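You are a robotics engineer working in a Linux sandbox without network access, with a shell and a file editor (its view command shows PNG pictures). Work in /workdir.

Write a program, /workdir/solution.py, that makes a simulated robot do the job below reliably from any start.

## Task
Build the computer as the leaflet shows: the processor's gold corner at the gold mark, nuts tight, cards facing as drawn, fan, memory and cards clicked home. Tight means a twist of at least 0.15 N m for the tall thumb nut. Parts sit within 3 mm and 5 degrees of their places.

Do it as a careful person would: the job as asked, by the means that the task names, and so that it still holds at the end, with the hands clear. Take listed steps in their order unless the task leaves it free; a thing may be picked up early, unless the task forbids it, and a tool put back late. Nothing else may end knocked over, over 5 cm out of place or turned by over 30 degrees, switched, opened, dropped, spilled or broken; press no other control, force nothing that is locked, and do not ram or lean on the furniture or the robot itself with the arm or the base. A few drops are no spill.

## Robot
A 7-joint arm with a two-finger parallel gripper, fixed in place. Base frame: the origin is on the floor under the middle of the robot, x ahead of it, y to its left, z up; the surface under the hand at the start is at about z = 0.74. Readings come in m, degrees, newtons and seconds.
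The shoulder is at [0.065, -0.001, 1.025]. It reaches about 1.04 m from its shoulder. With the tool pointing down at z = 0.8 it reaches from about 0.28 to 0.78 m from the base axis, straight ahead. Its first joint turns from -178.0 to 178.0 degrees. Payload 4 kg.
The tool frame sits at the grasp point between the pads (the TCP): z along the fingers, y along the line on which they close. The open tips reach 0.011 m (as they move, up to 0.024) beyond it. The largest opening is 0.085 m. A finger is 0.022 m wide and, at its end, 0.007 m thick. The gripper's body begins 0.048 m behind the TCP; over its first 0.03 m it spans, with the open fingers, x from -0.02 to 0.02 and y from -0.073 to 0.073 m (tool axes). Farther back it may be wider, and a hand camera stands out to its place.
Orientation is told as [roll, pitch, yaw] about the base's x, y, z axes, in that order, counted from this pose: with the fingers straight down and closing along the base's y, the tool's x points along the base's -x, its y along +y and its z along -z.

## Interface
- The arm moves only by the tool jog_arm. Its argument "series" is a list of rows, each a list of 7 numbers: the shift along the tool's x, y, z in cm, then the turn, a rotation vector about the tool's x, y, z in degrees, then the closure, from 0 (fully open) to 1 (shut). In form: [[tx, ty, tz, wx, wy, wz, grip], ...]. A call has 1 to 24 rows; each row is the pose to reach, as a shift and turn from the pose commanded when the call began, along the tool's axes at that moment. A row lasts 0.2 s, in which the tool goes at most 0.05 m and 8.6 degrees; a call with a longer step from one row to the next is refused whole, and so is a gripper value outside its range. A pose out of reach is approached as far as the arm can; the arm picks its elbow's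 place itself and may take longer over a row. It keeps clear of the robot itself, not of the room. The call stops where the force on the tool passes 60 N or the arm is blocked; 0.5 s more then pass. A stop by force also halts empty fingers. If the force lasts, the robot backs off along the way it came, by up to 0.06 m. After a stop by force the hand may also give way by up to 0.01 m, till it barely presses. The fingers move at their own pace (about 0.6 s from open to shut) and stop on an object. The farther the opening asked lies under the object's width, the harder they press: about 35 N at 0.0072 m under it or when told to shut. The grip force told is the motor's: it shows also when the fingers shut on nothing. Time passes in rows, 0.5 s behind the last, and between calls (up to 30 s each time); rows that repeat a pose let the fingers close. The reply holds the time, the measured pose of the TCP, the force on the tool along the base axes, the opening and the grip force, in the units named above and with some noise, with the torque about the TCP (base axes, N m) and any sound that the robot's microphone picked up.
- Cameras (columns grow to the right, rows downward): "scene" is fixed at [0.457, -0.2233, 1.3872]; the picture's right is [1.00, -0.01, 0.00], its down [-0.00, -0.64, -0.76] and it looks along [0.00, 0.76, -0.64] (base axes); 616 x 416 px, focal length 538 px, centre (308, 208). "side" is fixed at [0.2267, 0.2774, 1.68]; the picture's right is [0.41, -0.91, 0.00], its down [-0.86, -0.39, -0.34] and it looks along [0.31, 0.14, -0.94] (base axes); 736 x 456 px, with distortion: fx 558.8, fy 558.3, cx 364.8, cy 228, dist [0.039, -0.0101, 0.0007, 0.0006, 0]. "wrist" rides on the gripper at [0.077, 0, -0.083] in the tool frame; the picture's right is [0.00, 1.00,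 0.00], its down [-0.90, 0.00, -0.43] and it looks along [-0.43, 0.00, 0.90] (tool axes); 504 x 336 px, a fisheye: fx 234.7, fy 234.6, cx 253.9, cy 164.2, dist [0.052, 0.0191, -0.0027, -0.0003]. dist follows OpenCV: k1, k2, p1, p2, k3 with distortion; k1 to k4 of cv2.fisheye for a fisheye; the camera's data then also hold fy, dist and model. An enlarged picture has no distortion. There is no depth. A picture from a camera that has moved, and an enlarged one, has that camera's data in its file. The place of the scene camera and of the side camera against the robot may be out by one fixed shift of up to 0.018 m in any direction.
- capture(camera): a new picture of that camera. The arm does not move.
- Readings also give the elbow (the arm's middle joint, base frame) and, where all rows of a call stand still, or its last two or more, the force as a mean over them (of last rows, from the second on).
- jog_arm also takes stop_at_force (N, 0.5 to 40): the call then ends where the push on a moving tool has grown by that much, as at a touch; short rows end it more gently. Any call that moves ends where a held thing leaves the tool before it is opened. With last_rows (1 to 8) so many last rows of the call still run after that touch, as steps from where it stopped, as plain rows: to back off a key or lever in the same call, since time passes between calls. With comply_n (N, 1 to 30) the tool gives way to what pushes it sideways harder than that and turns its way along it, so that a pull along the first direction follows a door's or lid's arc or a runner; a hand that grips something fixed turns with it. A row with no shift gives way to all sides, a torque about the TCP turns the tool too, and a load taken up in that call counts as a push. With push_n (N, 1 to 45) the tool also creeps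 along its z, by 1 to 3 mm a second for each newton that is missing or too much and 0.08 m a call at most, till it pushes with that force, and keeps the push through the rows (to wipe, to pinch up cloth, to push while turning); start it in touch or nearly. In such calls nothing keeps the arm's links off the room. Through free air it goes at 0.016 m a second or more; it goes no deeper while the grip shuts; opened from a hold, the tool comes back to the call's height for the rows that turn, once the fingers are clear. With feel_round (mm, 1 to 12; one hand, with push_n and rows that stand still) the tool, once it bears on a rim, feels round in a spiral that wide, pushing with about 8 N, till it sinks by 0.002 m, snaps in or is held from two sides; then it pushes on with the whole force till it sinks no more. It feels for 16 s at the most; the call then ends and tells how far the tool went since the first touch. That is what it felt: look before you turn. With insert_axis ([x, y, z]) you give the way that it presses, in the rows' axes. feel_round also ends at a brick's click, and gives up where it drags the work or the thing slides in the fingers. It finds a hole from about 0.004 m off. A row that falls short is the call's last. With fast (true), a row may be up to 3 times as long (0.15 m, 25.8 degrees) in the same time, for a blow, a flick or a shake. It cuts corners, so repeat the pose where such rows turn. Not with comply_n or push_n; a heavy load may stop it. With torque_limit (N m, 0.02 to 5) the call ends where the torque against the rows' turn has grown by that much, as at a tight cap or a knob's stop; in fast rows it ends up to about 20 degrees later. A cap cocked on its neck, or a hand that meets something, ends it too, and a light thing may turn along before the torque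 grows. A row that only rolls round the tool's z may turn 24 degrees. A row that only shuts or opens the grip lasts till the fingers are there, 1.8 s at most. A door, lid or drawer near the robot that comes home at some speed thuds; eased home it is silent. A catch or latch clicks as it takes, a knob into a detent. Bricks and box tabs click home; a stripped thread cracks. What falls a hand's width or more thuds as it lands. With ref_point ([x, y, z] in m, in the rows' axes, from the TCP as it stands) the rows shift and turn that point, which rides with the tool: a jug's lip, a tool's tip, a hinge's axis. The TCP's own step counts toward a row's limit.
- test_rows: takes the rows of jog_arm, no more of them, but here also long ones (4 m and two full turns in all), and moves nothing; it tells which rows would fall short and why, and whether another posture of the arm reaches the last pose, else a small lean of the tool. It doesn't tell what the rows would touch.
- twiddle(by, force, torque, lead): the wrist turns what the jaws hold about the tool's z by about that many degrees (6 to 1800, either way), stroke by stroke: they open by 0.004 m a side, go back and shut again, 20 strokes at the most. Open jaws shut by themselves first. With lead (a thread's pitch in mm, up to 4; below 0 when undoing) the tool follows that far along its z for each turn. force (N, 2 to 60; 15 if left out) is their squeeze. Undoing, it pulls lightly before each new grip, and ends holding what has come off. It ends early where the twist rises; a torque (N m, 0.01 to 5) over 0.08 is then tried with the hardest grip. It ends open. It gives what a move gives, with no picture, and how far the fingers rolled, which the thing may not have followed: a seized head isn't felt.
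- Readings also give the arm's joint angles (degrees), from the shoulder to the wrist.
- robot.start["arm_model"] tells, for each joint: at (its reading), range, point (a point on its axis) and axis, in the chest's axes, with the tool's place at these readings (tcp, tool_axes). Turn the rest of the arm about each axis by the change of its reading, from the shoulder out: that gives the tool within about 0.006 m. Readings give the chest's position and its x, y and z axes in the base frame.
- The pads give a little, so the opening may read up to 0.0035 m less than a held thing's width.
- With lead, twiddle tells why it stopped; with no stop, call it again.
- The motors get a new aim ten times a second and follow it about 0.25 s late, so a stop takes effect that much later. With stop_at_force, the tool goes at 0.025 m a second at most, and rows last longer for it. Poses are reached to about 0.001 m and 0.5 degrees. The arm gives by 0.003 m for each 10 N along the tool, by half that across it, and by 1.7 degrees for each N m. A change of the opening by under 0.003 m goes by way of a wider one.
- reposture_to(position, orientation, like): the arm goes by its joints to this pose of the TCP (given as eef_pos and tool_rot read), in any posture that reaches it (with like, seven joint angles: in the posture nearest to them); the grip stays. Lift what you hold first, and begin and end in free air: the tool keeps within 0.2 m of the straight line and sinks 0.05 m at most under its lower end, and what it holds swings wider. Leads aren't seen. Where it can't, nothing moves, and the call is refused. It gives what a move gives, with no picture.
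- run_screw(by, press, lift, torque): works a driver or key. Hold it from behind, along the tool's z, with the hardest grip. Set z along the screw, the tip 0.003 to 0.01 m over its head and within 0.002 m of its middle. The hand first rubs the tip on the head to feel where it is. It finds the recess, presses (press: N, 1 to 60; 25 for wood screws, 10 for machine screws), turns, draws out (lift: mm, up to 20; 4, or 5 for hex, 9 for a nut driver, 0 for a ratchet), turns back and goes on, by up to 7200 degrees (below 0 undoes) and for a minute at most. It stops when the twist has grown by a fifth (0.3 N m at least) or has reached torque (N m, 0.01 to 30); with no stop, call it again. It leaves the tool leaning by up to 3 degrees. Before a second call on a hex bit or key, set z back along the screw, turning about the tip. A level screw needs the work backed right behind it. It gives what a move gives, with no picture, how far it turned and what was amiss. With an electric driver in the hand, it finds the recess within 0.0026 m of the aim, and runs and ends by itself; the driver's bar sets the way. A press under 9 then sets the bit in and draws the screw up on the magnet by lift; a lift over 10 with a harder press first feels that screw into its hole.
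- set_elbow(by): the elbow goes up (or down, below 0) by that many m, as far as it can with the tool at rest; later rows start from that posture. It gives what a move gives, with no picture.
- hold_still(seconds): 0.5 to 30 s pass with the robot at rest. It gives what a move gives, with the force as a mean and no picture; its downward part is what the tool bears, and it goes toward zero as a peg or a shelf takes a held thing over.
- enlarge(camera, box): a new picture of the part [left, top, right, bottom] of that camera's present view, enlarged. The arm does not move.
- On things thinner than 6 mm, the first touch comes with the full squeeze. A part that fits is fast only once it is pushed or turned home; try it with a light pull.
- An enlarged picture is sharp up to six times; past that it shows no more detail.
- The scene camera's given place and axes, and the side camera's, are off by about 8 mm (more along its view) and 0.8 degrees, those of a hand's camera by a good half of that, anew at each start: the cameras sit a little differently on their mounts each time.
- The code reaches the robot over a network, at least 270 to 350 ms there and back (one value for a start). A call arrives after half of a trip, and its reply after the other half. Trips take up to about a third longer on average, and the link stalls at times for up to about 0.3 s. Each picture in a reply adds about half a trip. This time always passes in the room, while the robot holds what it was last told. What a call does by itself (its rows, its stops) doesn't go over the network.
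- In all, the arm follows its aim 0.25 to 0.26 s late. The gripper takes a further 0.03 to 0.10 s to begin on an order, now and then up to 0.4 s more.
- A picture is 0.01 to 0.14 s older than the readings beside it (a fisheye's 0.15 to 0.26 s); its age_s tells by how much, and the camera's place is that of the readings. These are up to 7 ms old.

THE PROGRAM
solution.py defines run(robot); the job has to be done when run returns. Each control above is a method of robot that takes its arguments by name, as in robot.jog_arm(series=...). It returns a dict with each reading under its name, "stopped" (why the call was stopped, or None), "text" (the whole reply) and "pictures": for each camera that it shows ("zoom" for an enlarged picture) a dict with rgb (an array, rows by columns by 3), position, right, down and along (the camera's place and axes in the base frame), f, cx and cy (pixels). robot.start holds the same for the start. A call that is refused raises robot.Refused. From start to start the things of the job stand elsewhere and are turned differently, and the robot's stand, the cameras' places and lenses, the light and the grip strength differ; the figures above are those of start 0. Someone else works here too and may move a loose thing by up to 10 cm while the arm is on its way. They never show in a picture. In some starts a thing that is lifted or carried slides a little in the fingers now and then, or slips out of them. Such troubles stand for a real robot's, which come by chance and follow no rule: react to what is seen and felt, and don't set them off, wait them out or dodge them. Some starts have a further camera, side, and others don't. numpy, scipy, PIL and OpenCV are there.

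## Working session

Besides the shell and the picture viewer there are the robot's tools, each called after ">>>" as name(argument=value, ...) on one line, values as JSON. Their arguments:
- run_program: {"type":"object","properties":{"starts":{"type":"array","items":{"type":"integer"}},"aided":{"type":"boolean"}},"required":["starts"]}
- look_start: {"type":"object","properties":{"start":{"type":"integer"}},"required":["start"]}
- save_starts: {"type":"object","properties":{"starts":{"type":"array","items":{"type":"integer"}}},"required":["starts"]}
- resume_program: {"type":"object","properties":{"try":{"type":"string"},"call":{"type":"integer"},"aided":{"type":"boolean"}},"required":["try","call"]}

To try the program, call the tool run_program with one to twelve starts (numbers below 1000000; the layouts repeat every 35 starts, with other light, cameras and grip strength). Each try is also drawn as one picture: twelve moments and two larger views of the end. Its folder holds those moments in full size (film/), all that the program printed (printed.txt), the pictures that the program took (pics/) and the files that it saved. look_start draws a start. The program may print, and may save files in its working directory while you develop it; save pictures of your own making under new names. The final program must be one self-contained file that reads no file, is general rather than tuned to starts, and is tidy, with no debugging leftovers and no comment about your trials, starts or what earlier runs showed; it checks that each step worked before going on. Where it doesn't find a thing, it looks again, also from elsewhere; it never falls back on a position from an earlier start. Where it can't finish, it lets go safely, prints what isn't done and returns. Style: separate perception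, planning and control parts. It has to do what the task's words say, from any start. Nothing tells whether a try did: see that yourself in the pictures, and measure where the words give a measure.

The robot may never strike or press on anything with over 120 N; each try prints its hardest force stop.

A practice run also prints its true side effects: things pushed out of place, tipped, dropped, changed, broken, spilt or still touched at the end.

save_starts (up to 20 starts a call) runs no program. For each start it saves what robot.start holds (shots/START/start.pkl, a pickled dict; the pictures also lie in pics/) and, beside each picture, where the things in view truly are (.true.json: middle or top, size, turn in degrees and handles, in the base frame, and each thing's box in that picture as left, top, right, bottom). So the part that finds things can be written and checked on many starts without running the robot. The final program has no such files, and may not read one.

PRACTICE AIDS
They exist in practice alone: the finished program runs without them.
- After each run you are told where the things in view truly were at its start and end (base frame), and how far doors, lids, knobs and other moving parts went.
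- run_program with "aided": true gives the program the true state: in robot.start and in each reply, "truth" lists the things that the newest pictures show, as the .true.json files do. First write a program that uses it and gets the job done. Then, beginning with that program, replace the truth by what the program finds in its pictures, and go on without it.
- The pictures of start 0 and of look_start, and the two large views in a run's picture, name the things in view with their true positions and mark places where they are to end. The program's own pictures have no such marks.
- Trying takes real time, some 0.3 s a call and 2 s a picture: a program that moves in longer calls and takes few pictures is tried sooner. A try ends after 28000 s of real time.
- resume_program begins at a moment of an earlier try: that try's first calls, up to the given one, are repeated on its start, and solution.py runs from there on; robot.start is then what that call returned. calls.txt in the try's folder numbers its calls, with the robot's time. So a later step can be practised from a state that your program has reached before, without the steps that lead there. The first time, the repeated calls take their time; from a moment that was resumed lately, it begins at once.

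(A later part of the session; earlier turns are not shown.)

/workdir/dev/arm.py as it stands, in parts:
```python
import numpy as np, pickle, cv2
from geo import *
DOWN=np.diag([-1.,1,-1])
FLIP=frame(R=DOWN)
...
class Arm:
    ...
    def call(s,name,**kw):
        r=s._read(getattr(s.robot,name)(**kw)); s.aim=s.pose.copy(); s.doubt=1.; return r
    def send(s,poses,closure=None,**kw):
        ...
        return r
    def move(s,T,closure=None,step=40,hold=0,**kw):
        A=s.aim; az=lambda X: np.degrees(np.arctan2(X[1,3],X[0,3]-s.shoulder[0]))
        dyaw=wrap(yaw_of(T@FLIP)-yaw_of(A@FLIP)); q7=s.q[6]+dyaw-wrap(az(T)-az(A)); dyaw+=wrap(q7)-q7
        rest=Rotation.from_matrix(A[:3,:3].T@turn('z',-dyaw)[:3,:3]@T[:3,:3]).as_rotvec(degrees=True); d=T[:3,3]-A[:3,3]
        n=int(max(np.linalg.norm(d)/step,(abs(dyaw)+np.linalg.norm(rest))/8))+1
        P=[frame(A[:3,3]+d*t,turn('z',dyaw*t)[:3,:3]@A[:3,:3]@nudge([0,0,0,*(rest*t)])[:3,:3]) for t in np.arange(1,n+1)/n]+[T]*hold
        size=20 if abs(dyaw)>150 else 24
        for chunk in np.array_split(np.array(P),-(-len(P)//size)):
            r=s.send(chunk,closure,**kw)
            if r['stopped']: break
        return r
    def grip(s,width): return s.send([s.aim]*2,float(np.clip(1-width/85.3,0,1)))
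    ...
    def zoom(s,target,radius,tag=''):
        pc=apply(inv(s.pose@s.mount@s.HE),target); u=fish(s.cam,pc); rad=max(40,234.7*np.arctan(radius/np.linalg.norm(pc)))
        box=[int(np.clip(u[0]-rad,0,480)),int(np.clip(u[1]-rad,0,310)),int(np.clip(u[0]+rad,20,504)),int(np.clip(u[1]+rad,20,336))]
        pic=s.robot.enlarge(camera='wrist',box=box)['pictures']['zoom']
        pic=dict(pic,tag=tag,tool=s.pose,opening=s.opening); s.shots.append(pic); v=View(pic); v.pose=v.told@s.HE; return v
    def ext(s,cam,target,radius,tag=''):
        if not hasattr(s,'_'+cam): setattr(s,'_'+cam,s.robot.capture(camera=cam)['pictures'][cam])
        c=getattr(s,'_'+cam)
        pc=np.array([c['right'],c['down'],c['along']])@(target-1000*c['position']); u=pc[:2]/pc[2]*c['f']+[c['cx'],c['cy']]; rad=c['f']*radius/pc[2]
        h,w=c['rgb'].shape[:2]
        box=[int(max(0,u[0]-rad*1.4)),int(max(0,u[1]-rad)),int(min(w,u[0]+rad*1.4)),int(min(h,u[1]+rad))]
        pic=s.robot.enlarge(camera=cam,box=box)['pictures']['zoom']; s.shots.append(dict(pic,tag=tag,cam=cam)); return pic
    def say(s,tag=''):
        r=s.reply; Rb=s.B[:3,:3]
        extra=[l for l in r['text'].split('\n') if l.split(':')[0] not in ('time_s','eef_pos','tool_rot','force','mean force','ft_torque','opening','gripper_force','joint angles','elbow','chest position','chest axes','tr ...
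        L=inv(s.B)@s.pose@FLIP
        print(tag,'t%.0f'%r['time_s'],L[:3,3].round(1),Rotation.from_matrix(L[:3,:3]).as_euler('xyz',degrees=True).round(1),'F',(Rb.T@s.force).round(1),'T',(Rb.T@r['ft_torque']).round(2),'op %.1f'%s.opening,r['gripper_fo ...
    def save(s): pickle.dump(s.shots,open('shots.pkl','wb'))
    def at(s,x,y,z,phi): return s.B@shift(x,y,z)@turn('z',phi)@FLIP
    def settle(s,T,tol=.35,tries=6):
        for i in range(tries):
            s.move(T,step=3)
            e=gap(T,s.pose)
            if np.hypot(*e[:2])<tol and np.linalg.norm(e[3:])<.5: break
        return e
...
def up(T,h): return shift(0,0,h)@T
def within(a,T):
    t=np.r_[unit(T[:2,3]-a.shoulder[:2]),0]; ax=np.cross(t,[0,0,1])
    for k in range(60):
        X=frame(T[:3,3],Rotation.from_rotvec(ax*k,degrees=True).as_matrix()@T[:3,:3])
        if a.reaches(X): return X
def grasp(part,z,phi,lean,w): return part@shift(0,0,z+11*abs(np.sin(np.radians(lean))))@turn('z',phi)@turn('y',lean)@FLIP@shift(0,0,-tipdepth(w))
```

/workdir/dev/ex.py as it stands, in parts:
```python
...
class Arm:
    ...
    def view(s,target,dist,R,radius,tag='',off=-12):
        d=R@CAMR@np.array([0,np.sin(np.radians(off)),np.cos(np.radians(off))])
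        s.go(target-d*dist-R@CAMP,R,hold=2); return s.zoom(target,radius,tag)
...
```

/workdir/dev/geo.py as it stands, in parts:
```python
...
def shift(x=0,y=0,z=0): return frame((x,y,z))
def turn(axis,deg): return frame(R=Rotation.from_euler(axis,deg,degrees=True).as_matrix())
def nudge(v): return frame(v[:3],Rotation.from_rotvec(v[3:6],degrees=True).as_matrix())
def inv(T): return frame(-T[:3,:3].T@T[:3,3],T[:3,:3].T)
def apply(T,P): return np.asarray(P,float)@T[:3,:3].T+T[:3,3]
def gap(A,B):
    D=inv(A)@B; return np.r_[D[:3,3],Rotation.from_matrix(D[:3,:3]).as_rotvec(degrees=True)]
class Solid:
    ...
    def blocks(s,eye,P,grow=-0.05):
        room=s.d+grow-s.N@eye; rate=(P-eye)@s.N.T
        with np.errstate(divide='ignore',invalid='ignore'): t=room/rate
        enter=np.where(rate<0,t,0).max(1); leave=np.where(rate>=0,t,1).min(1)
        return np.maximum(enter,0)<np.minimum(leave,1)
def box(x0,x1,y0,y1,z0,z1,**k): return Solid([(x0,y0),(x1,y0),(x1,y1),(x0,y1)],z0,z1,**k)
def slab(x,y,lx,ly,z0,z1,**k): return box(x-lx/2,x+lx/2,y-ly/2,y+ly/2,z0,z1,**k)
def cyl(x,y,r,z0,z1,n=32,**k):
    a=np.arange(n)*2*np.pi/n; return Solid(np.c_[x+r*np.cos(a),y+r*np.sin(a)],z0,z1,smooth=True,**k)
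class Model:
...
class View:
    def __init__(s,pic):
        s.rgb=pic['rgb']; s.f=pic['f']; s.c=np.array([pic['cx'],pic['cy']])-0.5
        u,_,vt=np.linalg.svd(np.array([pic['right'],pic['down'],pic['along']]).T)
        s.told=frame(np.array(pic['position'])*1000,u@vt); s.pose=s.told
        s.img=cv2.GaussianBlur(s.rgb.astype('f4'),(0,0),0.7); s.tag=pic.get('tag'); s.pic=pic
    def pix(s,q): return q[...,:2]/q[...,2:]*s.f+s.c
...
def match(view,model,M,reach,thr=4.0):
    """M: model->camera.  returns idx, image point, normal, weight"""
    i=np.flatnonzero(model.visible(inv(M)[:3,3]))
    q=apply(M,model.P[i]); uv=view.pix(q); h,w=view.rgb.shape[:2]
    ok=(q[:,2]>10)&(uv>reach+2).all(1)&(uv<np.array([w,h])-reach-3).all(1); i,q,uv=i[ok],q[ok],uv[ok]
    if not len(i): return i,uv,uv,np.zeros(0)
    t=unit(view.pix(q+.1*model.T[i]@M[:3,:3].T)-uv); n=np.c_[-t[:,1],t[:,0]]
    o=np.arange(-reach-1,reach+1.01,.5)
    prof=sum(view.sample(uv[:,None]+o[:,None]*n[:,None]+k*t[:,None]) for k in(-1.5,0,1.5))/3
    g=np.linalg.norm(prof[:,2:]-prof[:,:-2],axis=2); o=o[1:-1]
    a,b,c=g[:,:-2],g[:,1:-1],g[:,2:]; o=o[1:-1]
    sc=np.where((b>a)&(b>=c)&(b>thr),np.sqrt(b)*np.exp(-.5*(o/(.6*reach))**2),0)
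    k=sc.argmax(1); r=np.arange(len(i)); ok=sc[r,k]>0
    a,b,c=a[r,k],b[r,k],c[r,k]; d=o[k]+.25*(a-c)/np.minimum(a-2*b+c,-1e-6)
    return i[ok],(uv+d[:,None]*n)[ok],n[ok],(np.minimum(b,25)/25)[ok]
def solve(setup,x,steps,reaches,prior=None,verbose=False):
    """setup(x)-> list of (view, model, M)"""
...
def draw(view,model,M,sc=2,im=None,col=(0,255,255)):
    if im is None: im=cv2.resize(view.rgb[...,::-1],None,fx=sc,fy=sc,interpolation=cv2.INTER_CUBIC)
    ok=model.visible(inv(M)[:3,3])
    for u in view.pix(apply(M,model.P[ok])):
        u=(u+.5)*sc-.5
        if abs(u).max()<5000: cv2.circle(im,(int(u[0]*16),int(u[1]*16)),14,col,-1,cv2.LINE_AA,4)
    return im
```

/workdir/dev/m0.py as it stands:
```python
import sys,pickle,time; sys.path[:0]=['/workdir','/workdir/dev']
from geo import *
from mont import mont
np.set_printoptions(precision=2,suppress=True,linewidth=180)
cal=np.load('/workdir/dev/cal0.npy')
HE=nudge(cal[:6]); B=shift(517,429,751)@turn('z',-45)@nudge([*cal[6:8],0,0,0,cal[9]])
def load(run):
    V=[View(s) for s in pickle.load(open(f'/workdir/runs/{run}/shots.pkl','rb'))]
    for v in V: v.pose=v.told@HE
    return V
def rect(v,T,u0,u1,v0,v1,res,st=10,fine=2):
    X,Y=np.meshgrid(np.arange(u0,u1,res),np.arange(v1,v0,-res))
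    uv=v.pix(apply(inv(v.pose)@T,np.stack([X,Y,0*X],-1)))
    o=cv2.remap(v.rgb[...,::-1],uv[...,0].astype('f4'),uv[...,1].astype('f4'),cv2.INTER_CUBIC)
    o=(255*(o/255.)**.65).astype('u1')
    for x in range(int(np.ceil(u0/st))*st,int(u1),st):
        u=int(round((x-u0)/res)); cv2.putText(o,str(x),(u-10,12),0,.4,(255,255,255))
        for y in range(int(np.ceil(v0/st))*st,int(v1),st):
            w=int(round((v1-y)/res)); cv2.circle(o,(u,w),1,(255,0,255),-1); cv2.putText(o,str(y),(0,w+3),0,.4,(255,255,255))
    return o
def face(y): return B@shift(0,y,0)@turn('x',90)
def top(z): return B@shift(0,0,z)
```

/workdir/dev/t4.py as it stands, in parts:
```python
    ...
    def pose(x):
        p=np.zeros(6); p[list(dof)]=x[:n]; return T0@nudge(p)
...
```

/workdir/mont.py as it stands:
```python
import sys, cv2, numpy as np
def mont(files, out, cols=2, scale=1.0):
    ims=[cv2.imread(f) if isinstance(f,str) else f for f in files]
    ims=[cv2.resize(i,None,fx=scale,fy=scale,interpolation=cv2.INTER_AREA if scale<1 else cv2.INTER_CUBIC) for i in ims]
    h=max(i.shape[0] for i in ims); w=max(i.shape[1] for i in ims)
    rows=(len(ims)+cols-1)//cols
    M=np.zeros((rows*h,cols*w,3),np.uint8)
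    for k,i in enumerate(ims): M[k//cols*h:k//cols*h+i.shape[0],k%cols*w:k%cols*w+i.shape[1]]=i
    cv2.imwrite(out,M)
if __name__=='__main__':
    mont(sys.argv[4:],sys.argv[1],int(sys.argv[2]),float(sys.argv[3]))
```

View /workdir/v/a.png

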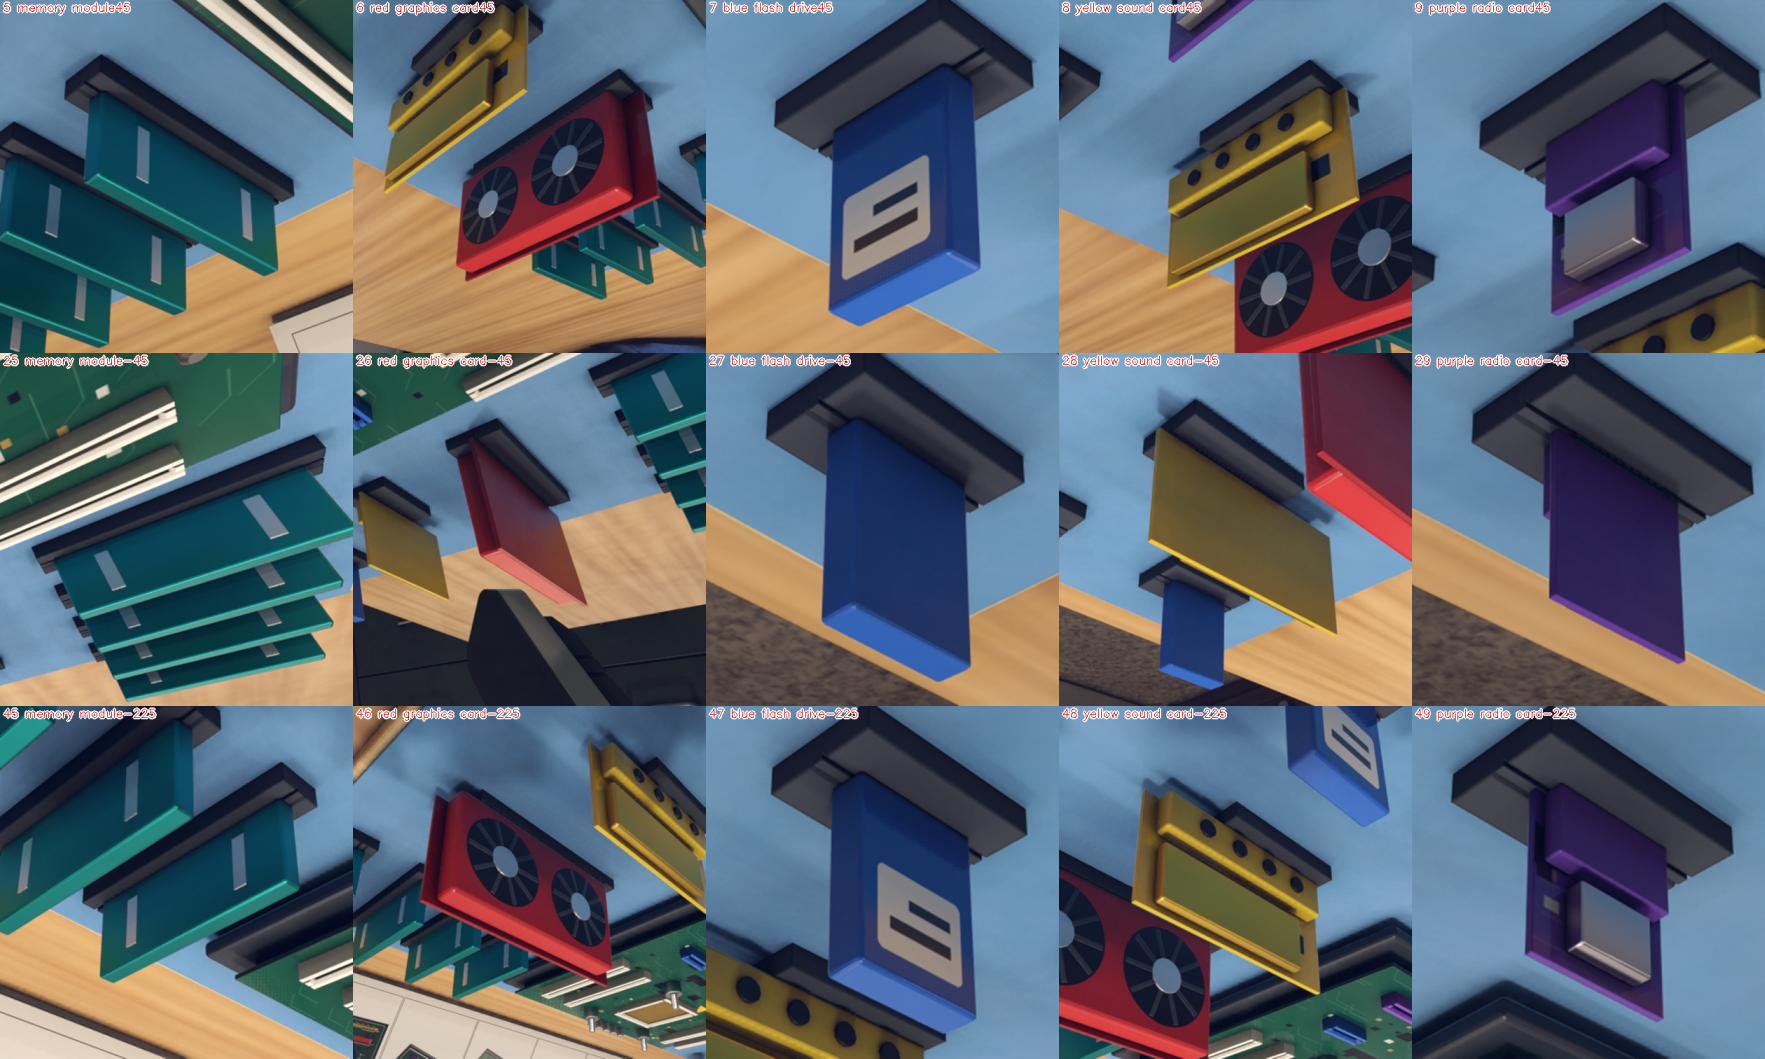

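```bash
cd /workdir; cat > dev/parts.py <<'EOF'
from geo import *
CORNERS=[(1,1),(-1,1),(-1,-1),(1,-1)]
def card(length,thick,height,*fronts): return Model([slab(0,0,length,thick,-height,0)]+[box(x0,x1,y,-thick/2,z0,z1) for x0,x1,y,z0,z1 in fronts],1.)
def ring(x,y,r,z,n=24): return cyl(x,y,r,z-.1,z,n=n,use='t',hides=False)
M=dict(
 processor=Model([slab(0,0,37.5,37.5,-6,0)],1.),
 sink=Model([slab(0,0,85.5,85.5,-3,0),slab(0,0,47.7,50,0,24,use='t')]+[ring(36*i,36*j,3.4,0,16) for i,j in CORNERS],1.5),
 nut=Model([cyl(0,0,11.1,-11.8,0),cyl(0,0,4.9,-28,-11.8,use='s'),cyl(0,0,6.1,-42.7,-28)],1.),
 fan=Model([slab(0,0,49.2,49.2,-14.25,0,use='tb'),ring(0,0,23.3,0,48),ring(0,0,8.5,0)],1.),
 memory=card(67.6,5.1,25.2),
 red=card(109.7,1.6,51.9,(-45,49.2,-11.5,-51.4,-2.6)),
 yellow=card(79.9,1.6,40.2,(-25.6,33.3,-4.8,-21.5,-2.5),(-34.5,34.5,-6.8,-39.1,-26.7)),
 purple=card(29.9,1.6,32.3,(-8,8,-4.7,-14.8,-3.3),(-12.9,12.9,-4.7,-32,-17.6)),
 blue=card(27.5,7.8,37.6))
def fit(views,model,T,prior,reaches=(12,8,6,4,3,3)):
    x,e,ms,H=solve(lambda x:[(v,model,inv(v.pose)@T@nudge(x)) for v in views],np.zeros(6),.01,reaches,prior=np.array(prior,float))
    return T@nudge(x),x,e,H
EOF
python3 - <<'EOF'
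s=open('/workdir/dev/geo.py').read()
s=s.replace("s.tag=pic.get('tag'); s.pic=pic","s.tag=pic.get('tag'); s.pic=pic; s.blinds=[]")
s=s.replace(".all(1); i,q,uv=i[ok],q[ok],uv[ok]",".all(1)\n    for b in view.blinds: ok&=~b.blocks(np.zeros(3),q)\n    i,q,uv=i[ok],q[ok],uv[ok]")
s+='''
def fingers(view,tool,opening):
    tip=np.interp(opening,[0,8.6,21,34,42,51,68,85],[24.3,24.6,24.4,23.5,22.6,20.9,17.1,11.1]); h=opening/2-.7; P=inv(view.pose)@tool
    view.blinds=[box(-w,w,min(k*h,k*(h+t)),max(k*h,k*(h+t)),-60,z,place=P) for k in(-1,1) for w,t,z in((12.5,10,tip+1),(12.5,18,tip-17),(21,40,tip-36))]
'''
open('/workdir/dev/geo.py','w').write(s)
s=open('/workdir/dev/arm.py').read()
s=s.replace("v.pose=v.told@s.HE; return v","v.pose=v.told@s.HE; fingers(v,s.pose,s.opening); return v").replace("from geo import *","from parts import *")
open('/workdir/dev/arm.py','w').write(s)
EOF
cat > /tmp/t.py <<'EOF'
import sys; sys.path.insert(0,'/workdir/dev')
from m0 import *
from arm import *
S=pickle.load(open('runs/011_start0/shots.pkl','rb'))
S0=np.load('/workdir/dev/sink0.npy'); G=grasp(S0,5,-90,20,50); H=inv(G)@S0
ims=[]
for i in (0,1,2,4,6):
    v=View(S[i]); v.pose=v.told@HE; fingers(v,S[i]['tool'],S[i]['opening'])
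    T=S[i]['tool']@H if i<6 else T
    T,x,e,Hs=fit([v],M['sink'],T,5); print(i,x,gap(B,T),np.median(abs(e)),np.sqrt(np.diag(np.linalg.inv(Hs))))
    ims.append(draw(v,M['sink'],inv(v.pose)@T,sc=1.2))
mont(ims,'v/a.png',3,1)
EOF
python3 /tmp/t.py
```

```text
0 [-0.08 -1.61  0.23  0.01 -0.24  0.25] [-290.4    92.75    1.38   -5.49   -8.33   67.5 ] 0.19878829595826136 [0.03 0.03 0.07 0.08 0.1  0.05]
1 [-0.88 -1.45  0.34 -0.11  0.28  0.4 ] [ -2.28  34.77 102.01   0.39   0.09   0.47] 0.17170234903247938 [0.03 0.03 0.07 0.08 0.1  0.06]
2 [-0.28 -1.85  0.49 -0.15 -0.05  0.3 ] [-0.44 30.05 44.4  -0.25  0.32  0.38] 0.2773738712981876 [0.03 0.03 0.07 0.09 0.1  0.06]
4 [-0.11 -2.1   0.6  -0.07  0.01  0.37] [ 0.39 29.61 40.13  0.03  0.2   0.38] 0.26612124830800876 [0.03 0.03 0.07 0.09 0.1  0.06]
6 [-0.22 -0.26 -0.34  0.25 -0.21 -0.01] [ 0.17 29.35 39.79  0.29 -0.02  0.37] 0.3489464801534479 [0.03 0.03 0.11 0.1  0.1  0.04]
```

View /workdir/v/a.png

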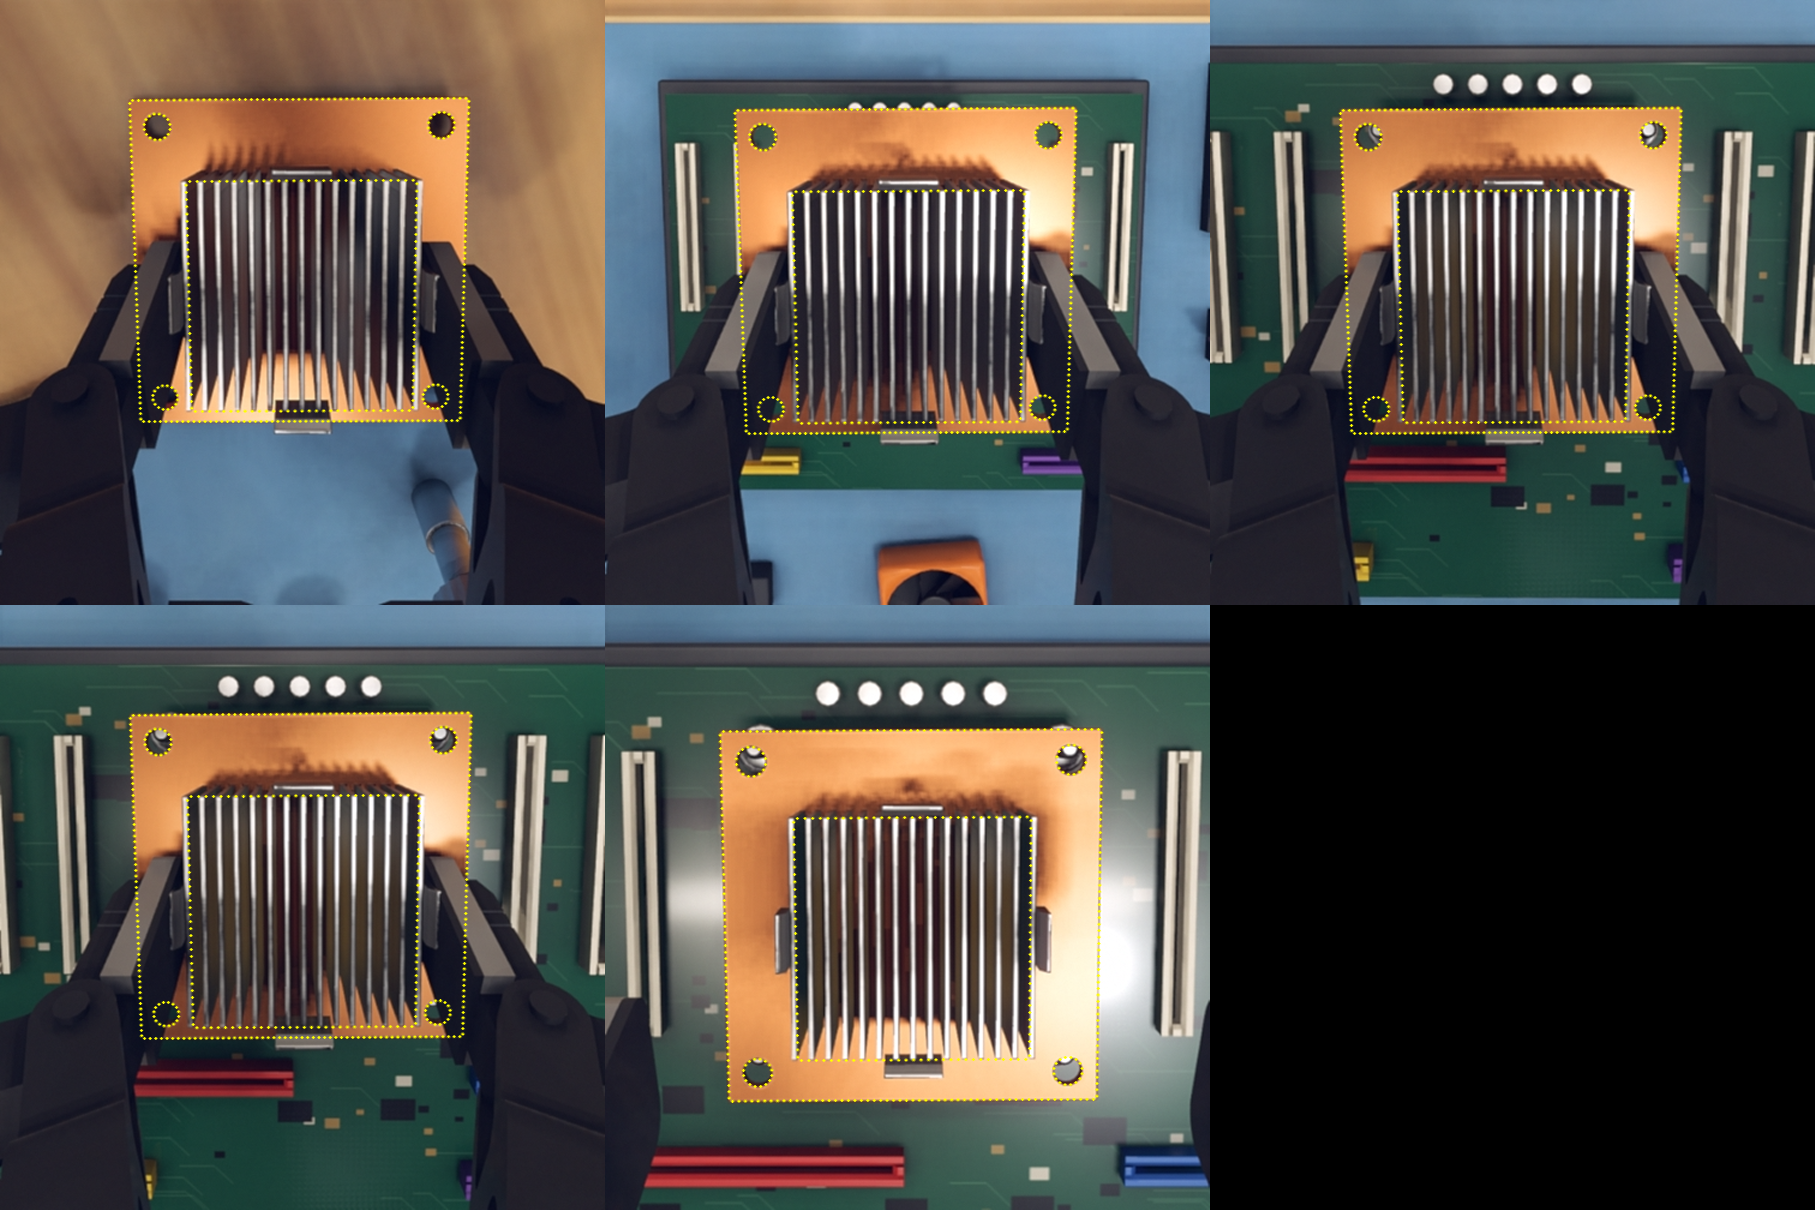

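```bash
cd /workdir; python3 - <<'EOF'
s=open('/workdir/dev/parts.py').read()
s=s.replace("slab(0,0,47.7,50,0,24","slab(0,0,49.6,50,0,24")
open('/workdir/dev/parts.py','w').write(s)
s=open('/workdir/dev/arm.py').read()
s=s.replace("pic=dict(pic,tag=tag,tool=s.pose,opening=s.opening); s.shots.append(pic); v=View(pic); v.pose=v.told@s.HE; fingers(v,s.pose,s.opening); return v","v=View(pic); v.tool=v.told@inv(s.mount); s.shots.append(dict(pic,tag=tag,tool=v.tool,opening=s.opening)); v.pose=v.told@s.HE; fingers(v,v.tool,s.opening); return v")
s=s.replace("def move(s,T,closure=None,step=40,hold=0,**kw):","def move(s,T,closure=None,step=40,hold=None,**kw):\n        if hold is None: hold=2 if step>5 else 0")
s+='''
def inhand(a,name,H,radius,prior,tag=''):
    v=a.zoom(apply(a.pose@H,[0,0,-10]),radius,name+' hand'+tag); T,x,e,_=fit([v],M[name],v.tool@H,prior); print('  hand',name,x.round(2),np.median(abs(e)).round(2),len(e)); return inv(v.tool)@T
'''
open('/workdir/dev/arm.py','w').write(s)
EOF
cat > solution.py <<'EOF'
import sys,time; sys.path.insert(0,'/workdir/dev')
from arm import *
import m0
def run(robot):
    a=Arm(robot); a.B=B=m0.B; a.HE=m0.HE
    try: job(a,B)
    finally: a.save()
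def job(a,B):
    G=a.at(-75,-150,33.9,4); a.move(up(G,80),.35); a.move(up(G,10),step=20); a.settle(G); a.grip(30); a.move(up(G,60))
    P=a.at(0,32,44.1,0); a.move(up(P,50)); a.move(up(P,8),step=15); a.settle(up(P,6)); a.move(up(P,-3),step=.5,stop_at_force=4); a.say('cpu in'); a.grip(47); a.move(up(P,100))
    S=np.load('/workdir/dev/sink0.npy')
    G=grasp(S,5,-90,20,50); H=inv(G)@S
    a.move(within(a,up(G,100)),.15); a.move(within(a,up(G,35)),step=20); a.move(up(G,15),step=10); a.move(G,step=8,stop_at_force=6); a.grip(0)
    a.move(up(G,15),step=8); a.move(within(a,up(G,100)))
    Z=B@shift(0,32,29.5)@turn('z',180)
    if (Z@inv(H))[:3,0]@B[:3,1]<0: Z=Z@turn('z',180)
    a.move(up(Z@inv(H),70)); a.move(up(Z@inv(H),18),step=15); H=inhand(a,'sink',H,70,5); P=Z@inv(H)
    print(a.settle(up(P,12))); a.move(up(P,-3),step=.5,stop_at_force=5); a.say('sink in'); print(gap(Z,a.pose@H))
    if gap(Z,a.pose@H)[2]>2:
        a.send([a.aim]*3,push_n=10,feel_round=4,insert_axis=(a.pose[:3,:3].T@[0,0,-1]).tolist()); a.say('feel'); print(gap(Z,a.pose@H))
    a.grip(66); a.move(up(P,100)); v=a.zoom(apply(B,[0,32,30]),70,'sink done'); print('sink',fit([v],M['sink'],Z,5)[1])
    N=shift(376,566,794); G=N@shift(0,0,24.4-11)@turn('z',-135)@FLIP; H=inv(G)@N
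    a.move(up(G,70),.55); a.move(up(G,15),step=20); a.settle(G); a.grip(0); a.move(up(G,70))
    Z=B@shift(-36,-4,29.5+42.7)@turn('z',45); P=Z@inv(H); a.move(up(P,40)); a.move(up(P,14),step=15); H=inhand(a,'nut',H,30,[3,3,3,3,3,.01]); P=Z@inv(H)
    print(a.settle(up(P,11)))
    a.move(up(P,-3),step=.5,stop_at_force=4); a.say('nut on'); print(gap(Z,a.pose@H)); a.ext('scene',apply(B,[-36,-4,50]),40,'nut on')
    for k in range(3):
        t=time.time(); a.call('twiddle',by=1800,force=15,torque=.25,lead=.8); a.say('twiddle'); print(time.time()-t); a.ext('scene',apply(B,[-36,-4,50]),40,'nut tw')
        if 'fingers rolled: 9' not in a.reply['text']: break
    print(a.reply.keys())
EOF
```

```text
(no output)
```

>>> run_program(starts=[0])

```text
start 0: the program ran to its end; ended at 217 s after 54 calls; force stops 0; side effects: none; picture: runs/012_start0/film.png
truly, at the start (base frame, m): main board middle [0.517, 0.429, 0.769], turned -45.0 degrees; processor middle [0.358, 0.377, 0.764], turned -41.0 degrees; heat sink middle [0.378, 0.702, 0.765], turned -157.0 degrees; tall thumb nut middle [0.376, 0.566, 0.772], turned 18.0 degrees; tall thumb nut middle [0.362, 0.522, 0.772], turned -45.0 degrees; tall thumb nut middle [0.446, 0.644, 0.772], turned 76.0 degrees; tall thumb nut middle [0.43, 0.576, 0.772], turned 142.0 degrees; orange fan middle [0.419, 0.311, 0.758], turned -40.0 degrees; memory module middle [0.666, 0.371, 0.767], turned -45.0 degrees; memory module middle [0.692, 0.345, 0.767], turned -45.0 degrees; memory module middle [0.718, 0.319, 0.767], turned -45.0 degrees; memory module middle [0.744, 0.293, 0.767], turned -45.0 degrees; red graphics card middle [0.635, 0.269, 0.78], turned -45.0 degrees; blue flash drive middle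 [0.566, 0.167, 0.773], turned -45.0 degrees; yellow sound card middle [0.586, 0.234, 0.774], turned -45.0 degrees; purple radio card middle [0.504, 0.226, 0.77], turned -45.0 degrees
truly, at the end (base frame, m): main board middle [0.518, 0.429, 0.769], turned -46.0 degrees; processor middle [0.541, 0.451, 0.774], turned -46.0 degrees; heat sink middle [0.379, 0.777, 0.755], turned -171.0 degrees; tall thumb nut middle [0.49, 0.452, 0.803], turned 21.0 degrees; tall thumb nut middle [0.362, 0.522, 0.772], turned -45.0 degrees; tall thumb nut middle [0.446, 0.644, 0.772], turned 76.0 degrees; tall thumb nut middle [0.431, 0.576, 0.772], turned 142.0 degrees; orange fan middle [0.419, 0.311, 0.758], turned -40.0 degrees; memory module middle [0.666, 0.372, 0.767], turned -45.0 degrees; memory module middle [0.692, 0.345, 0.767], turned -45.0 degrees; memory module middle [0.718, 0.319, 0.767], turned -45.0 degrees; memory module middle [0.744, 0.293, 0.767], turned -45.0 degrees; red graphics card middle [0.635, 0.27, 0.78], turned -45.0 degrees; blue flash drive middle [0.566, 0.167, 0.773], turned -45.0 degrees; yellow sound card middle [0.587, 0.234, 0.774], turned -45.0 degrees; purple radio card middle [0.504, 0.226, 0.77], turned -45.0 degrees
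cpu in t22 [-0.7 31.7 45.5] [ 0.  -0.1 -0.1] F [0.5 1.1 2.1] T [0.05 0.01 0.05] op 37.8 34.2 stopped in row 16: the force on the tool changed by as much as was asked; the commanded pose now lies on the row's line, as far along as the tool got
  hand sink [-0.11 -1.32  3.99 -3.51 -2.44  0.82] 0.6 69
[-0.66  0.46 -0.79 -0.26  0.02 -0.06]
sink in t60 [ 0.9 24.6 52.5] [ -2.5  23.5 -91.8] F [-0.4 -0.2  1.9] T [ 0.03 -0.01  0.04] op 0.0 26.3
[-0.1   0.   -1.16  0.02 -0.17 -0.01]
sink [-0.59  0.27  1.34  2.02  3.   -0.69]
  hand nut [-1.34 -2.01 -3.98  1.44 -1.19  0.  ] 0.77 117
[-0.1   0.01 -0.81 -0.01  0.26  0.26]
nut on t85 [-36.1  -2.1  91.9] [  0.1  -1.8 -90.3] F [-0.4 -2.1  0.5] T [-0.05  0.02 -0.04] op 21.8 35.4 stopped in row 15: the force on the tool changed by as much as was asked; the commanded pose now lies on the row's line, as far along as the tool got
[-0.46 -1.03  2.41  0.1   0.01 -0.26]
twiddle t147 [-36.1  -2.3  90. ] [ 0.7  2.3 89.8] F [ 0.1 -0.  -0.1] T [-0.01  0.02  0.  ] op 32.4 0.1 fingers rolled: 900.0 strokes: 6
59.384872913360596
twiddle t217 [-35.7  -1.9  88.3] [  1.6   1.7 100.4] F [ 0.1 -0.1 -0.2] T [-0.02 -0.04  0.  ] op 32.4 0.0 fingers rolled: 890.0 strokes: 6
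52.23263907432556
dict_keys(['stopped', 'text', 'time_s', 'eef_pos', 'tool_rot', 'force', 'mean force', 'ft_torque', 'opening', 'gripper_force', 'joint angles', 'elbow', 'chest position', 'chest axes', 'fingers rolled', 'strokes', 'pictures'])
```

View /workdir/runs/012_start0/film.png

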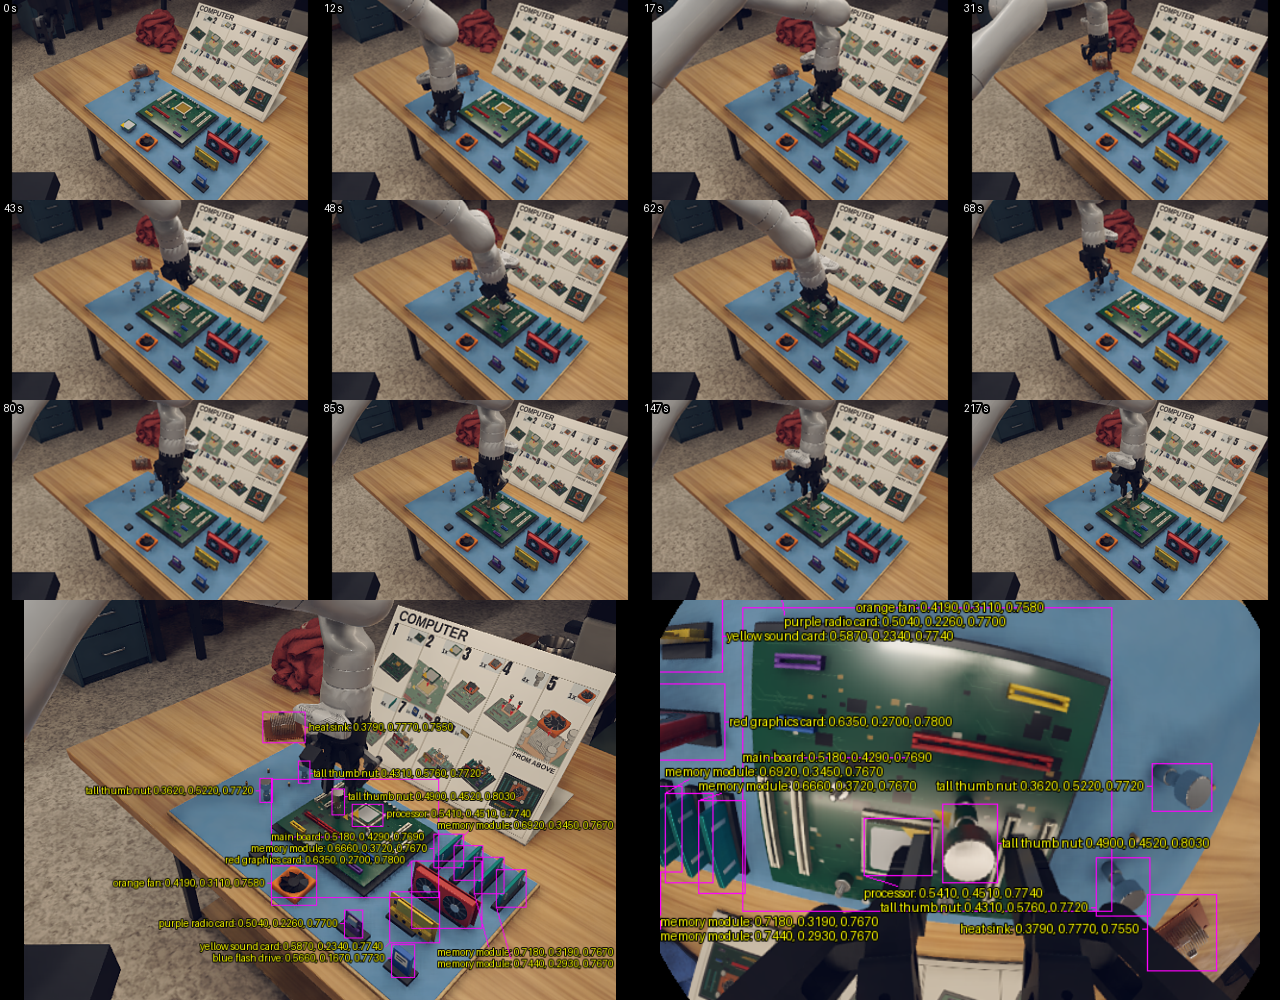

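```bash
cd /workdir; cut -c1-200 runs/012_start0/calls.txt | head -30; ls runs/012_start0/film
```

```text
1 0.2 s capture
2 3.0 s jog_arm
3 5.0 s jog_arm
4 6.6 s jog_arm
5 7.6 s jog_arm
6 8.6 s jog_arm
7 9.7 s jog_arm
8 11.7 s jog_arm
9 13.3 s jog_arm
10 15.5 s jog_arm
11 17.4 s jog_arm
12 18.4 s jog_arm
13 22.4 s jog_arm
14 23.8 s jog_arm
15 25.7 s jog_arm
16 28.5 s jog_arm
17 30.5 s jog_arm
18 32.2 s jog_arm
19 34.0 s jog_arm
20 35.9 s jog_arm
21 37.5 s jog_arm
22 39.5 s jog_arm
23 42.8 s jog_arm
24 44.8 s jog_arm
25 45.1 s enlarge
26 47.0 s jog_arm
27 48.0 s jog_arm
28 49.0 s jog_arm
29 50.0 s jog_arm
30 51.1 s jog_arm
00_0s.png
01_12s.png
02_17s.png
03_31s.png
04_43s.png
05_48s.png
06_62s.png
07_68s.png
08_80s.png
09_85s.png
10_147s.png
11_217s.png
```

```bash
cd /workdir; python3 - <<'EOF'
import cv2,sys
from mont import mont
ims=[cv2.resize(cv2.imread(f'runs/012_start0/film/{n}.png')[20:230,150:400],None,fx=2.4,fy=2.4,interpolation=cv2.INTER_CUBIC) for n in('02_17s','03_31s','04_43s')]
mont(ims,'v/a.png',3,1)
EOF
cat > solution.py <<'EOF'
def run(robot):
    r=robot.start; print(r['text'])
EOF
```

```text
(no output)
```

View /workdir/v/a.png

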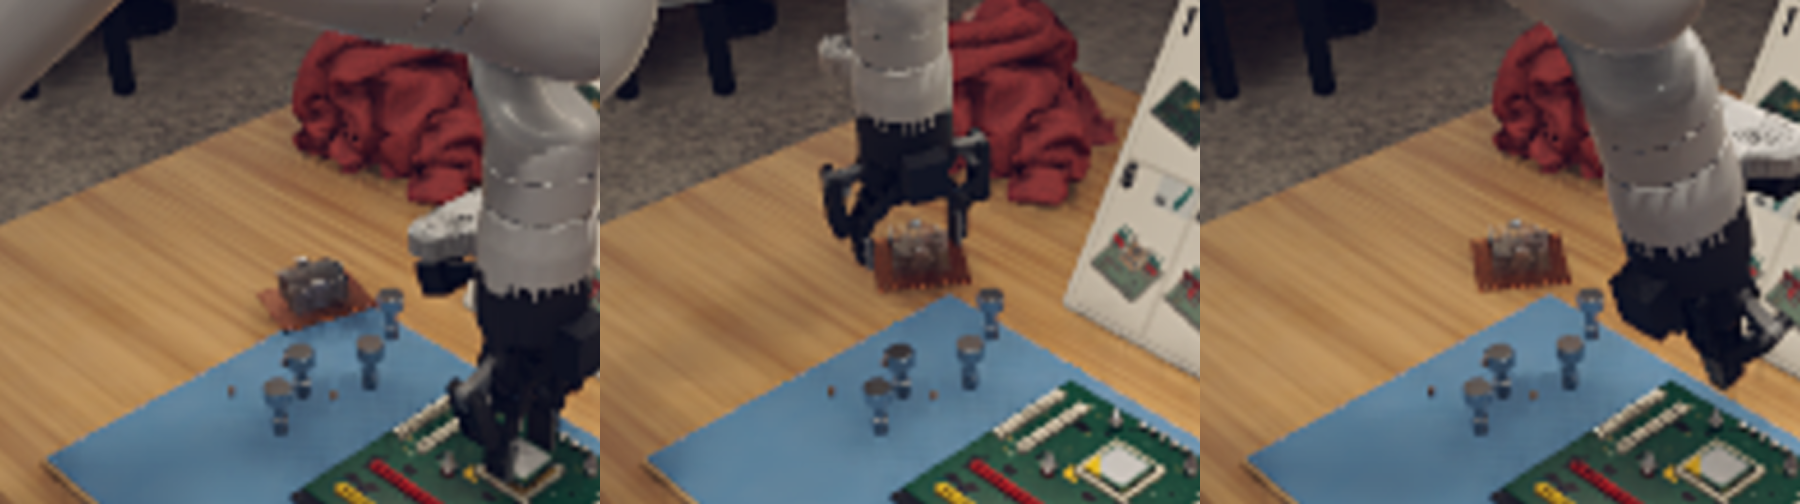

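>>> resume_program(try="runs/012_start0", call=19)

```text
start 0: the program ran to its end; ended at 34 s after 0 calls; force stops 0; side effects: none; picture: runs/013_start0/film.png
truly, at the start (base frame, m): main board middle [0.517, 0.429, 0.769], turned -45.0 degrees; processor middle [0.358, 0.377, 0.764], turned -41.0 degrees; heat sink middle [0.378, 0.702, 0.765], turned -157.0 degrees; tall thumb nut middle [0.376, 0.566, 0.772], turned 18.0 degrees; tall thumb nut middle [0.362, 0.522, 0.772], turned -45.0 degrees; tall thumb nut middle [0.446, 0.644, 0.772], turned 76.0 degrees; tall thumb nut middle [0.43, 0.576, 0.772], turned 142.0 degrees; orange fan middle [0.419, 0.311, 0.758], turned -40.0 degrees; memory module middle [0.666, 0.371, 0.767], turned -45.0 degrees; memory module middle [0.692, 0.345, 0.767], turned -45.0 degrees; memory module middle [0.718, 0.319, 0.767], turned -45.0 degrees; memory module middle [0.744, 0.293, 0.767], turned -45.0 degrees; red graphics card middle [0.635, 0.269, 0.78], turned -45.0 degrees; blue flash drive middle [0.566, 0.167, 0.773], turned -45.0 degrees; yellow sound card middle [0.586, 0.234, 0.774], turned -45.0 degrees; purple radio card middle [0.504, 0.226, 0.77], turned -45.0 degrees
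truly, at the end (base frame, m): main board middle [0.517, 0.429, 0.769], turned -45.0 degrees; processor middle [0.54, 0.451, 0.774], turned -45.0 degrees; heat sink middle [0.379, 0.777, 0.755], turned -171.0 degrees; tall thumb nut middle [0.376, 0.566, 0.772], turned 18.0 degrees; tall thumb nut middle [0.362, 0.522, 0.772], turned -45.0 degrees; tall thumb nut middle [0.446, 0.644, 0.772], turned 76.0 degrees; tall thumb nut middle [0.43, 0.576, 0.772], turned 142.0 degrees; orange fan middle [0.419, 0.311, 0.758], turned -40.0 degrees; memory module middle [0.666, 0.371, 0.767], turned -45.0 degrees; memory module middle [0.692, 0.345, 0.767], turned -45.0 degrees; memory module middle [0.718, 0.319, 0.767], turned -45.0 degrees; memory module middle [0.744, 0.293, 0.767], turned -45.0 degrees; red graphics card middle [0.635, 0.269, 0.78], turned -45.0 degrees; blue flash drive middle [0.566, 0.167, 0.773], turned -45.0 degrees; yellow sound card middle [0.586, 0.234, 0.774], turned -45.0 degrees; purple radio card middle [0.504, 0.226, 0.77], turned -45.0 degrees
time_s: 34.0
eef_pos: [0.3786, 0.6979, 0.7817]
tool_rot: [3.6, 11.2, -66.7]
force: [0.2, 0.4, 0.2]
mean force: [0.17, 0.17, -0.22]
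ft_torque: [0.0, 0.0, 0.02]
opening: 0.0725
gripper_force: 0.1
joint angles: [65.1, 73.7, 11.2, 27.0, -18.0, 70.3, 54.8]
elbow: [0.2347, 0.3634, 1.142]
joints allow a turn about the tool's z of: [230.0, -120.0]
chest position: [-0.0002, 0.0001, 1.0247]
chest axes: [[1.0, 0.0, 0.0], [0.0, 1.0, 0.0], [0.0, 0.0, 1.0]]
```

```bash
cd /workdir; cat > solution.py <<'EOF'
import sys,time; sys.path.insert(0,'/workdir/dev')
from arm import *
import m0
def run(robot):
    a=Arm(robot); a.B=B=m0.B; a.HE=m0.HE
    try: job(a,B)
    finally: a.save()
def job(a,B):
    for name,home,yaw,gx,gy,w,deep,slot,h in [('memory',(145.4,65,32.2),-90,0,0,5.1,13,(66,32),25.2),('red',(196.1,-22.8,58.4),0,-6,-5.35,12.3,20,(-40,-38),51.9),('blue',(220.3,-149.9,44),0,0,0,7.8,18,(66,-38),37.6),
          ('yellow',(187.2,-84.9,46.3),0,-12,-2,5.6,14,(-62,-72),40.2),('purple',(135.3,-149.8,38.3),0,0,-2,5.5,14,(66,-72),32.3)]:
        T=B@shift(*home)@turn('z',yaw); G=grasp(T@shift(gx,gy,0),-deep,0,0,w)
        a.move(up(G,70),1-(w+12)/85.3); a.move(up(G,deep+6),step=20); v=a.zoom(apply(T,[0,0,-15]),50,name+' pre'); print(name,fit([v],M[name],T,[3,3,1,1,1,2])[1])
        a.move(G,step=3,stop_at_force=5); a.grip(0); a.say('grip'); H=inv(a.pose)@T; H=shift(0,(inv(G)@T)[1,3]-H[1,3],0)@H
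        a.move(up(G,10),step=2); a.say('lift'); a.move(up(G,80))
        X=shift(457,250,930)@turn('z',0)@inv(H); a.move(X,hold=4); a.ext('scene',np.array([457,250,915.]),45 if name!='red' else 60,name+' show'); a.shots[-1]['T']=a.pose@H
        if name=='memory':
            a.move(turn('z',0)@shift(457,250,930)@turn('z',90)@inv(H),hold=4); a.ext('scene',np.array([457,250,950.]),60,name+' side'); a.shots[-1]['T']=a.pose
        Z=B@shift(*slot,24.5+h)@turn('z',yaw)@shift(-gx,0,0)
        a.move(up(Z@inv(H),70)); a.move(up(Z@inv(H),12),step=15); inhand(a,name,H,50,[3,.5,3,1,3,1]); P=Z@inv(H)
        print(a.settle(up(P,8))); a.move(up(P,-1),step=.4,stop_at_force=5); a.say('touch'); print(gap(Z,a.pose@H)); a.ext('scene',apply(Z,[gx,0,-h]),30,name+' touch')
        a.send([a.aim]*10,push_n=30); a.say('push'); print(gap(Z,a.pose@H)); a.ext('scene',apply(Z,[gx,0,-h]),30,name+' push')
        a.grip(w+6); a.say('open'); a.move(up(P,deep+6),step=5); v=a.zoom(apply(Z,[0,0,-15]),50,name+' post'); print(name,fit([v],M[name],Z,[3,3,3,2,2,2])[1]); a.move(up(P,80))
EOF
```

```text
(no output)
```

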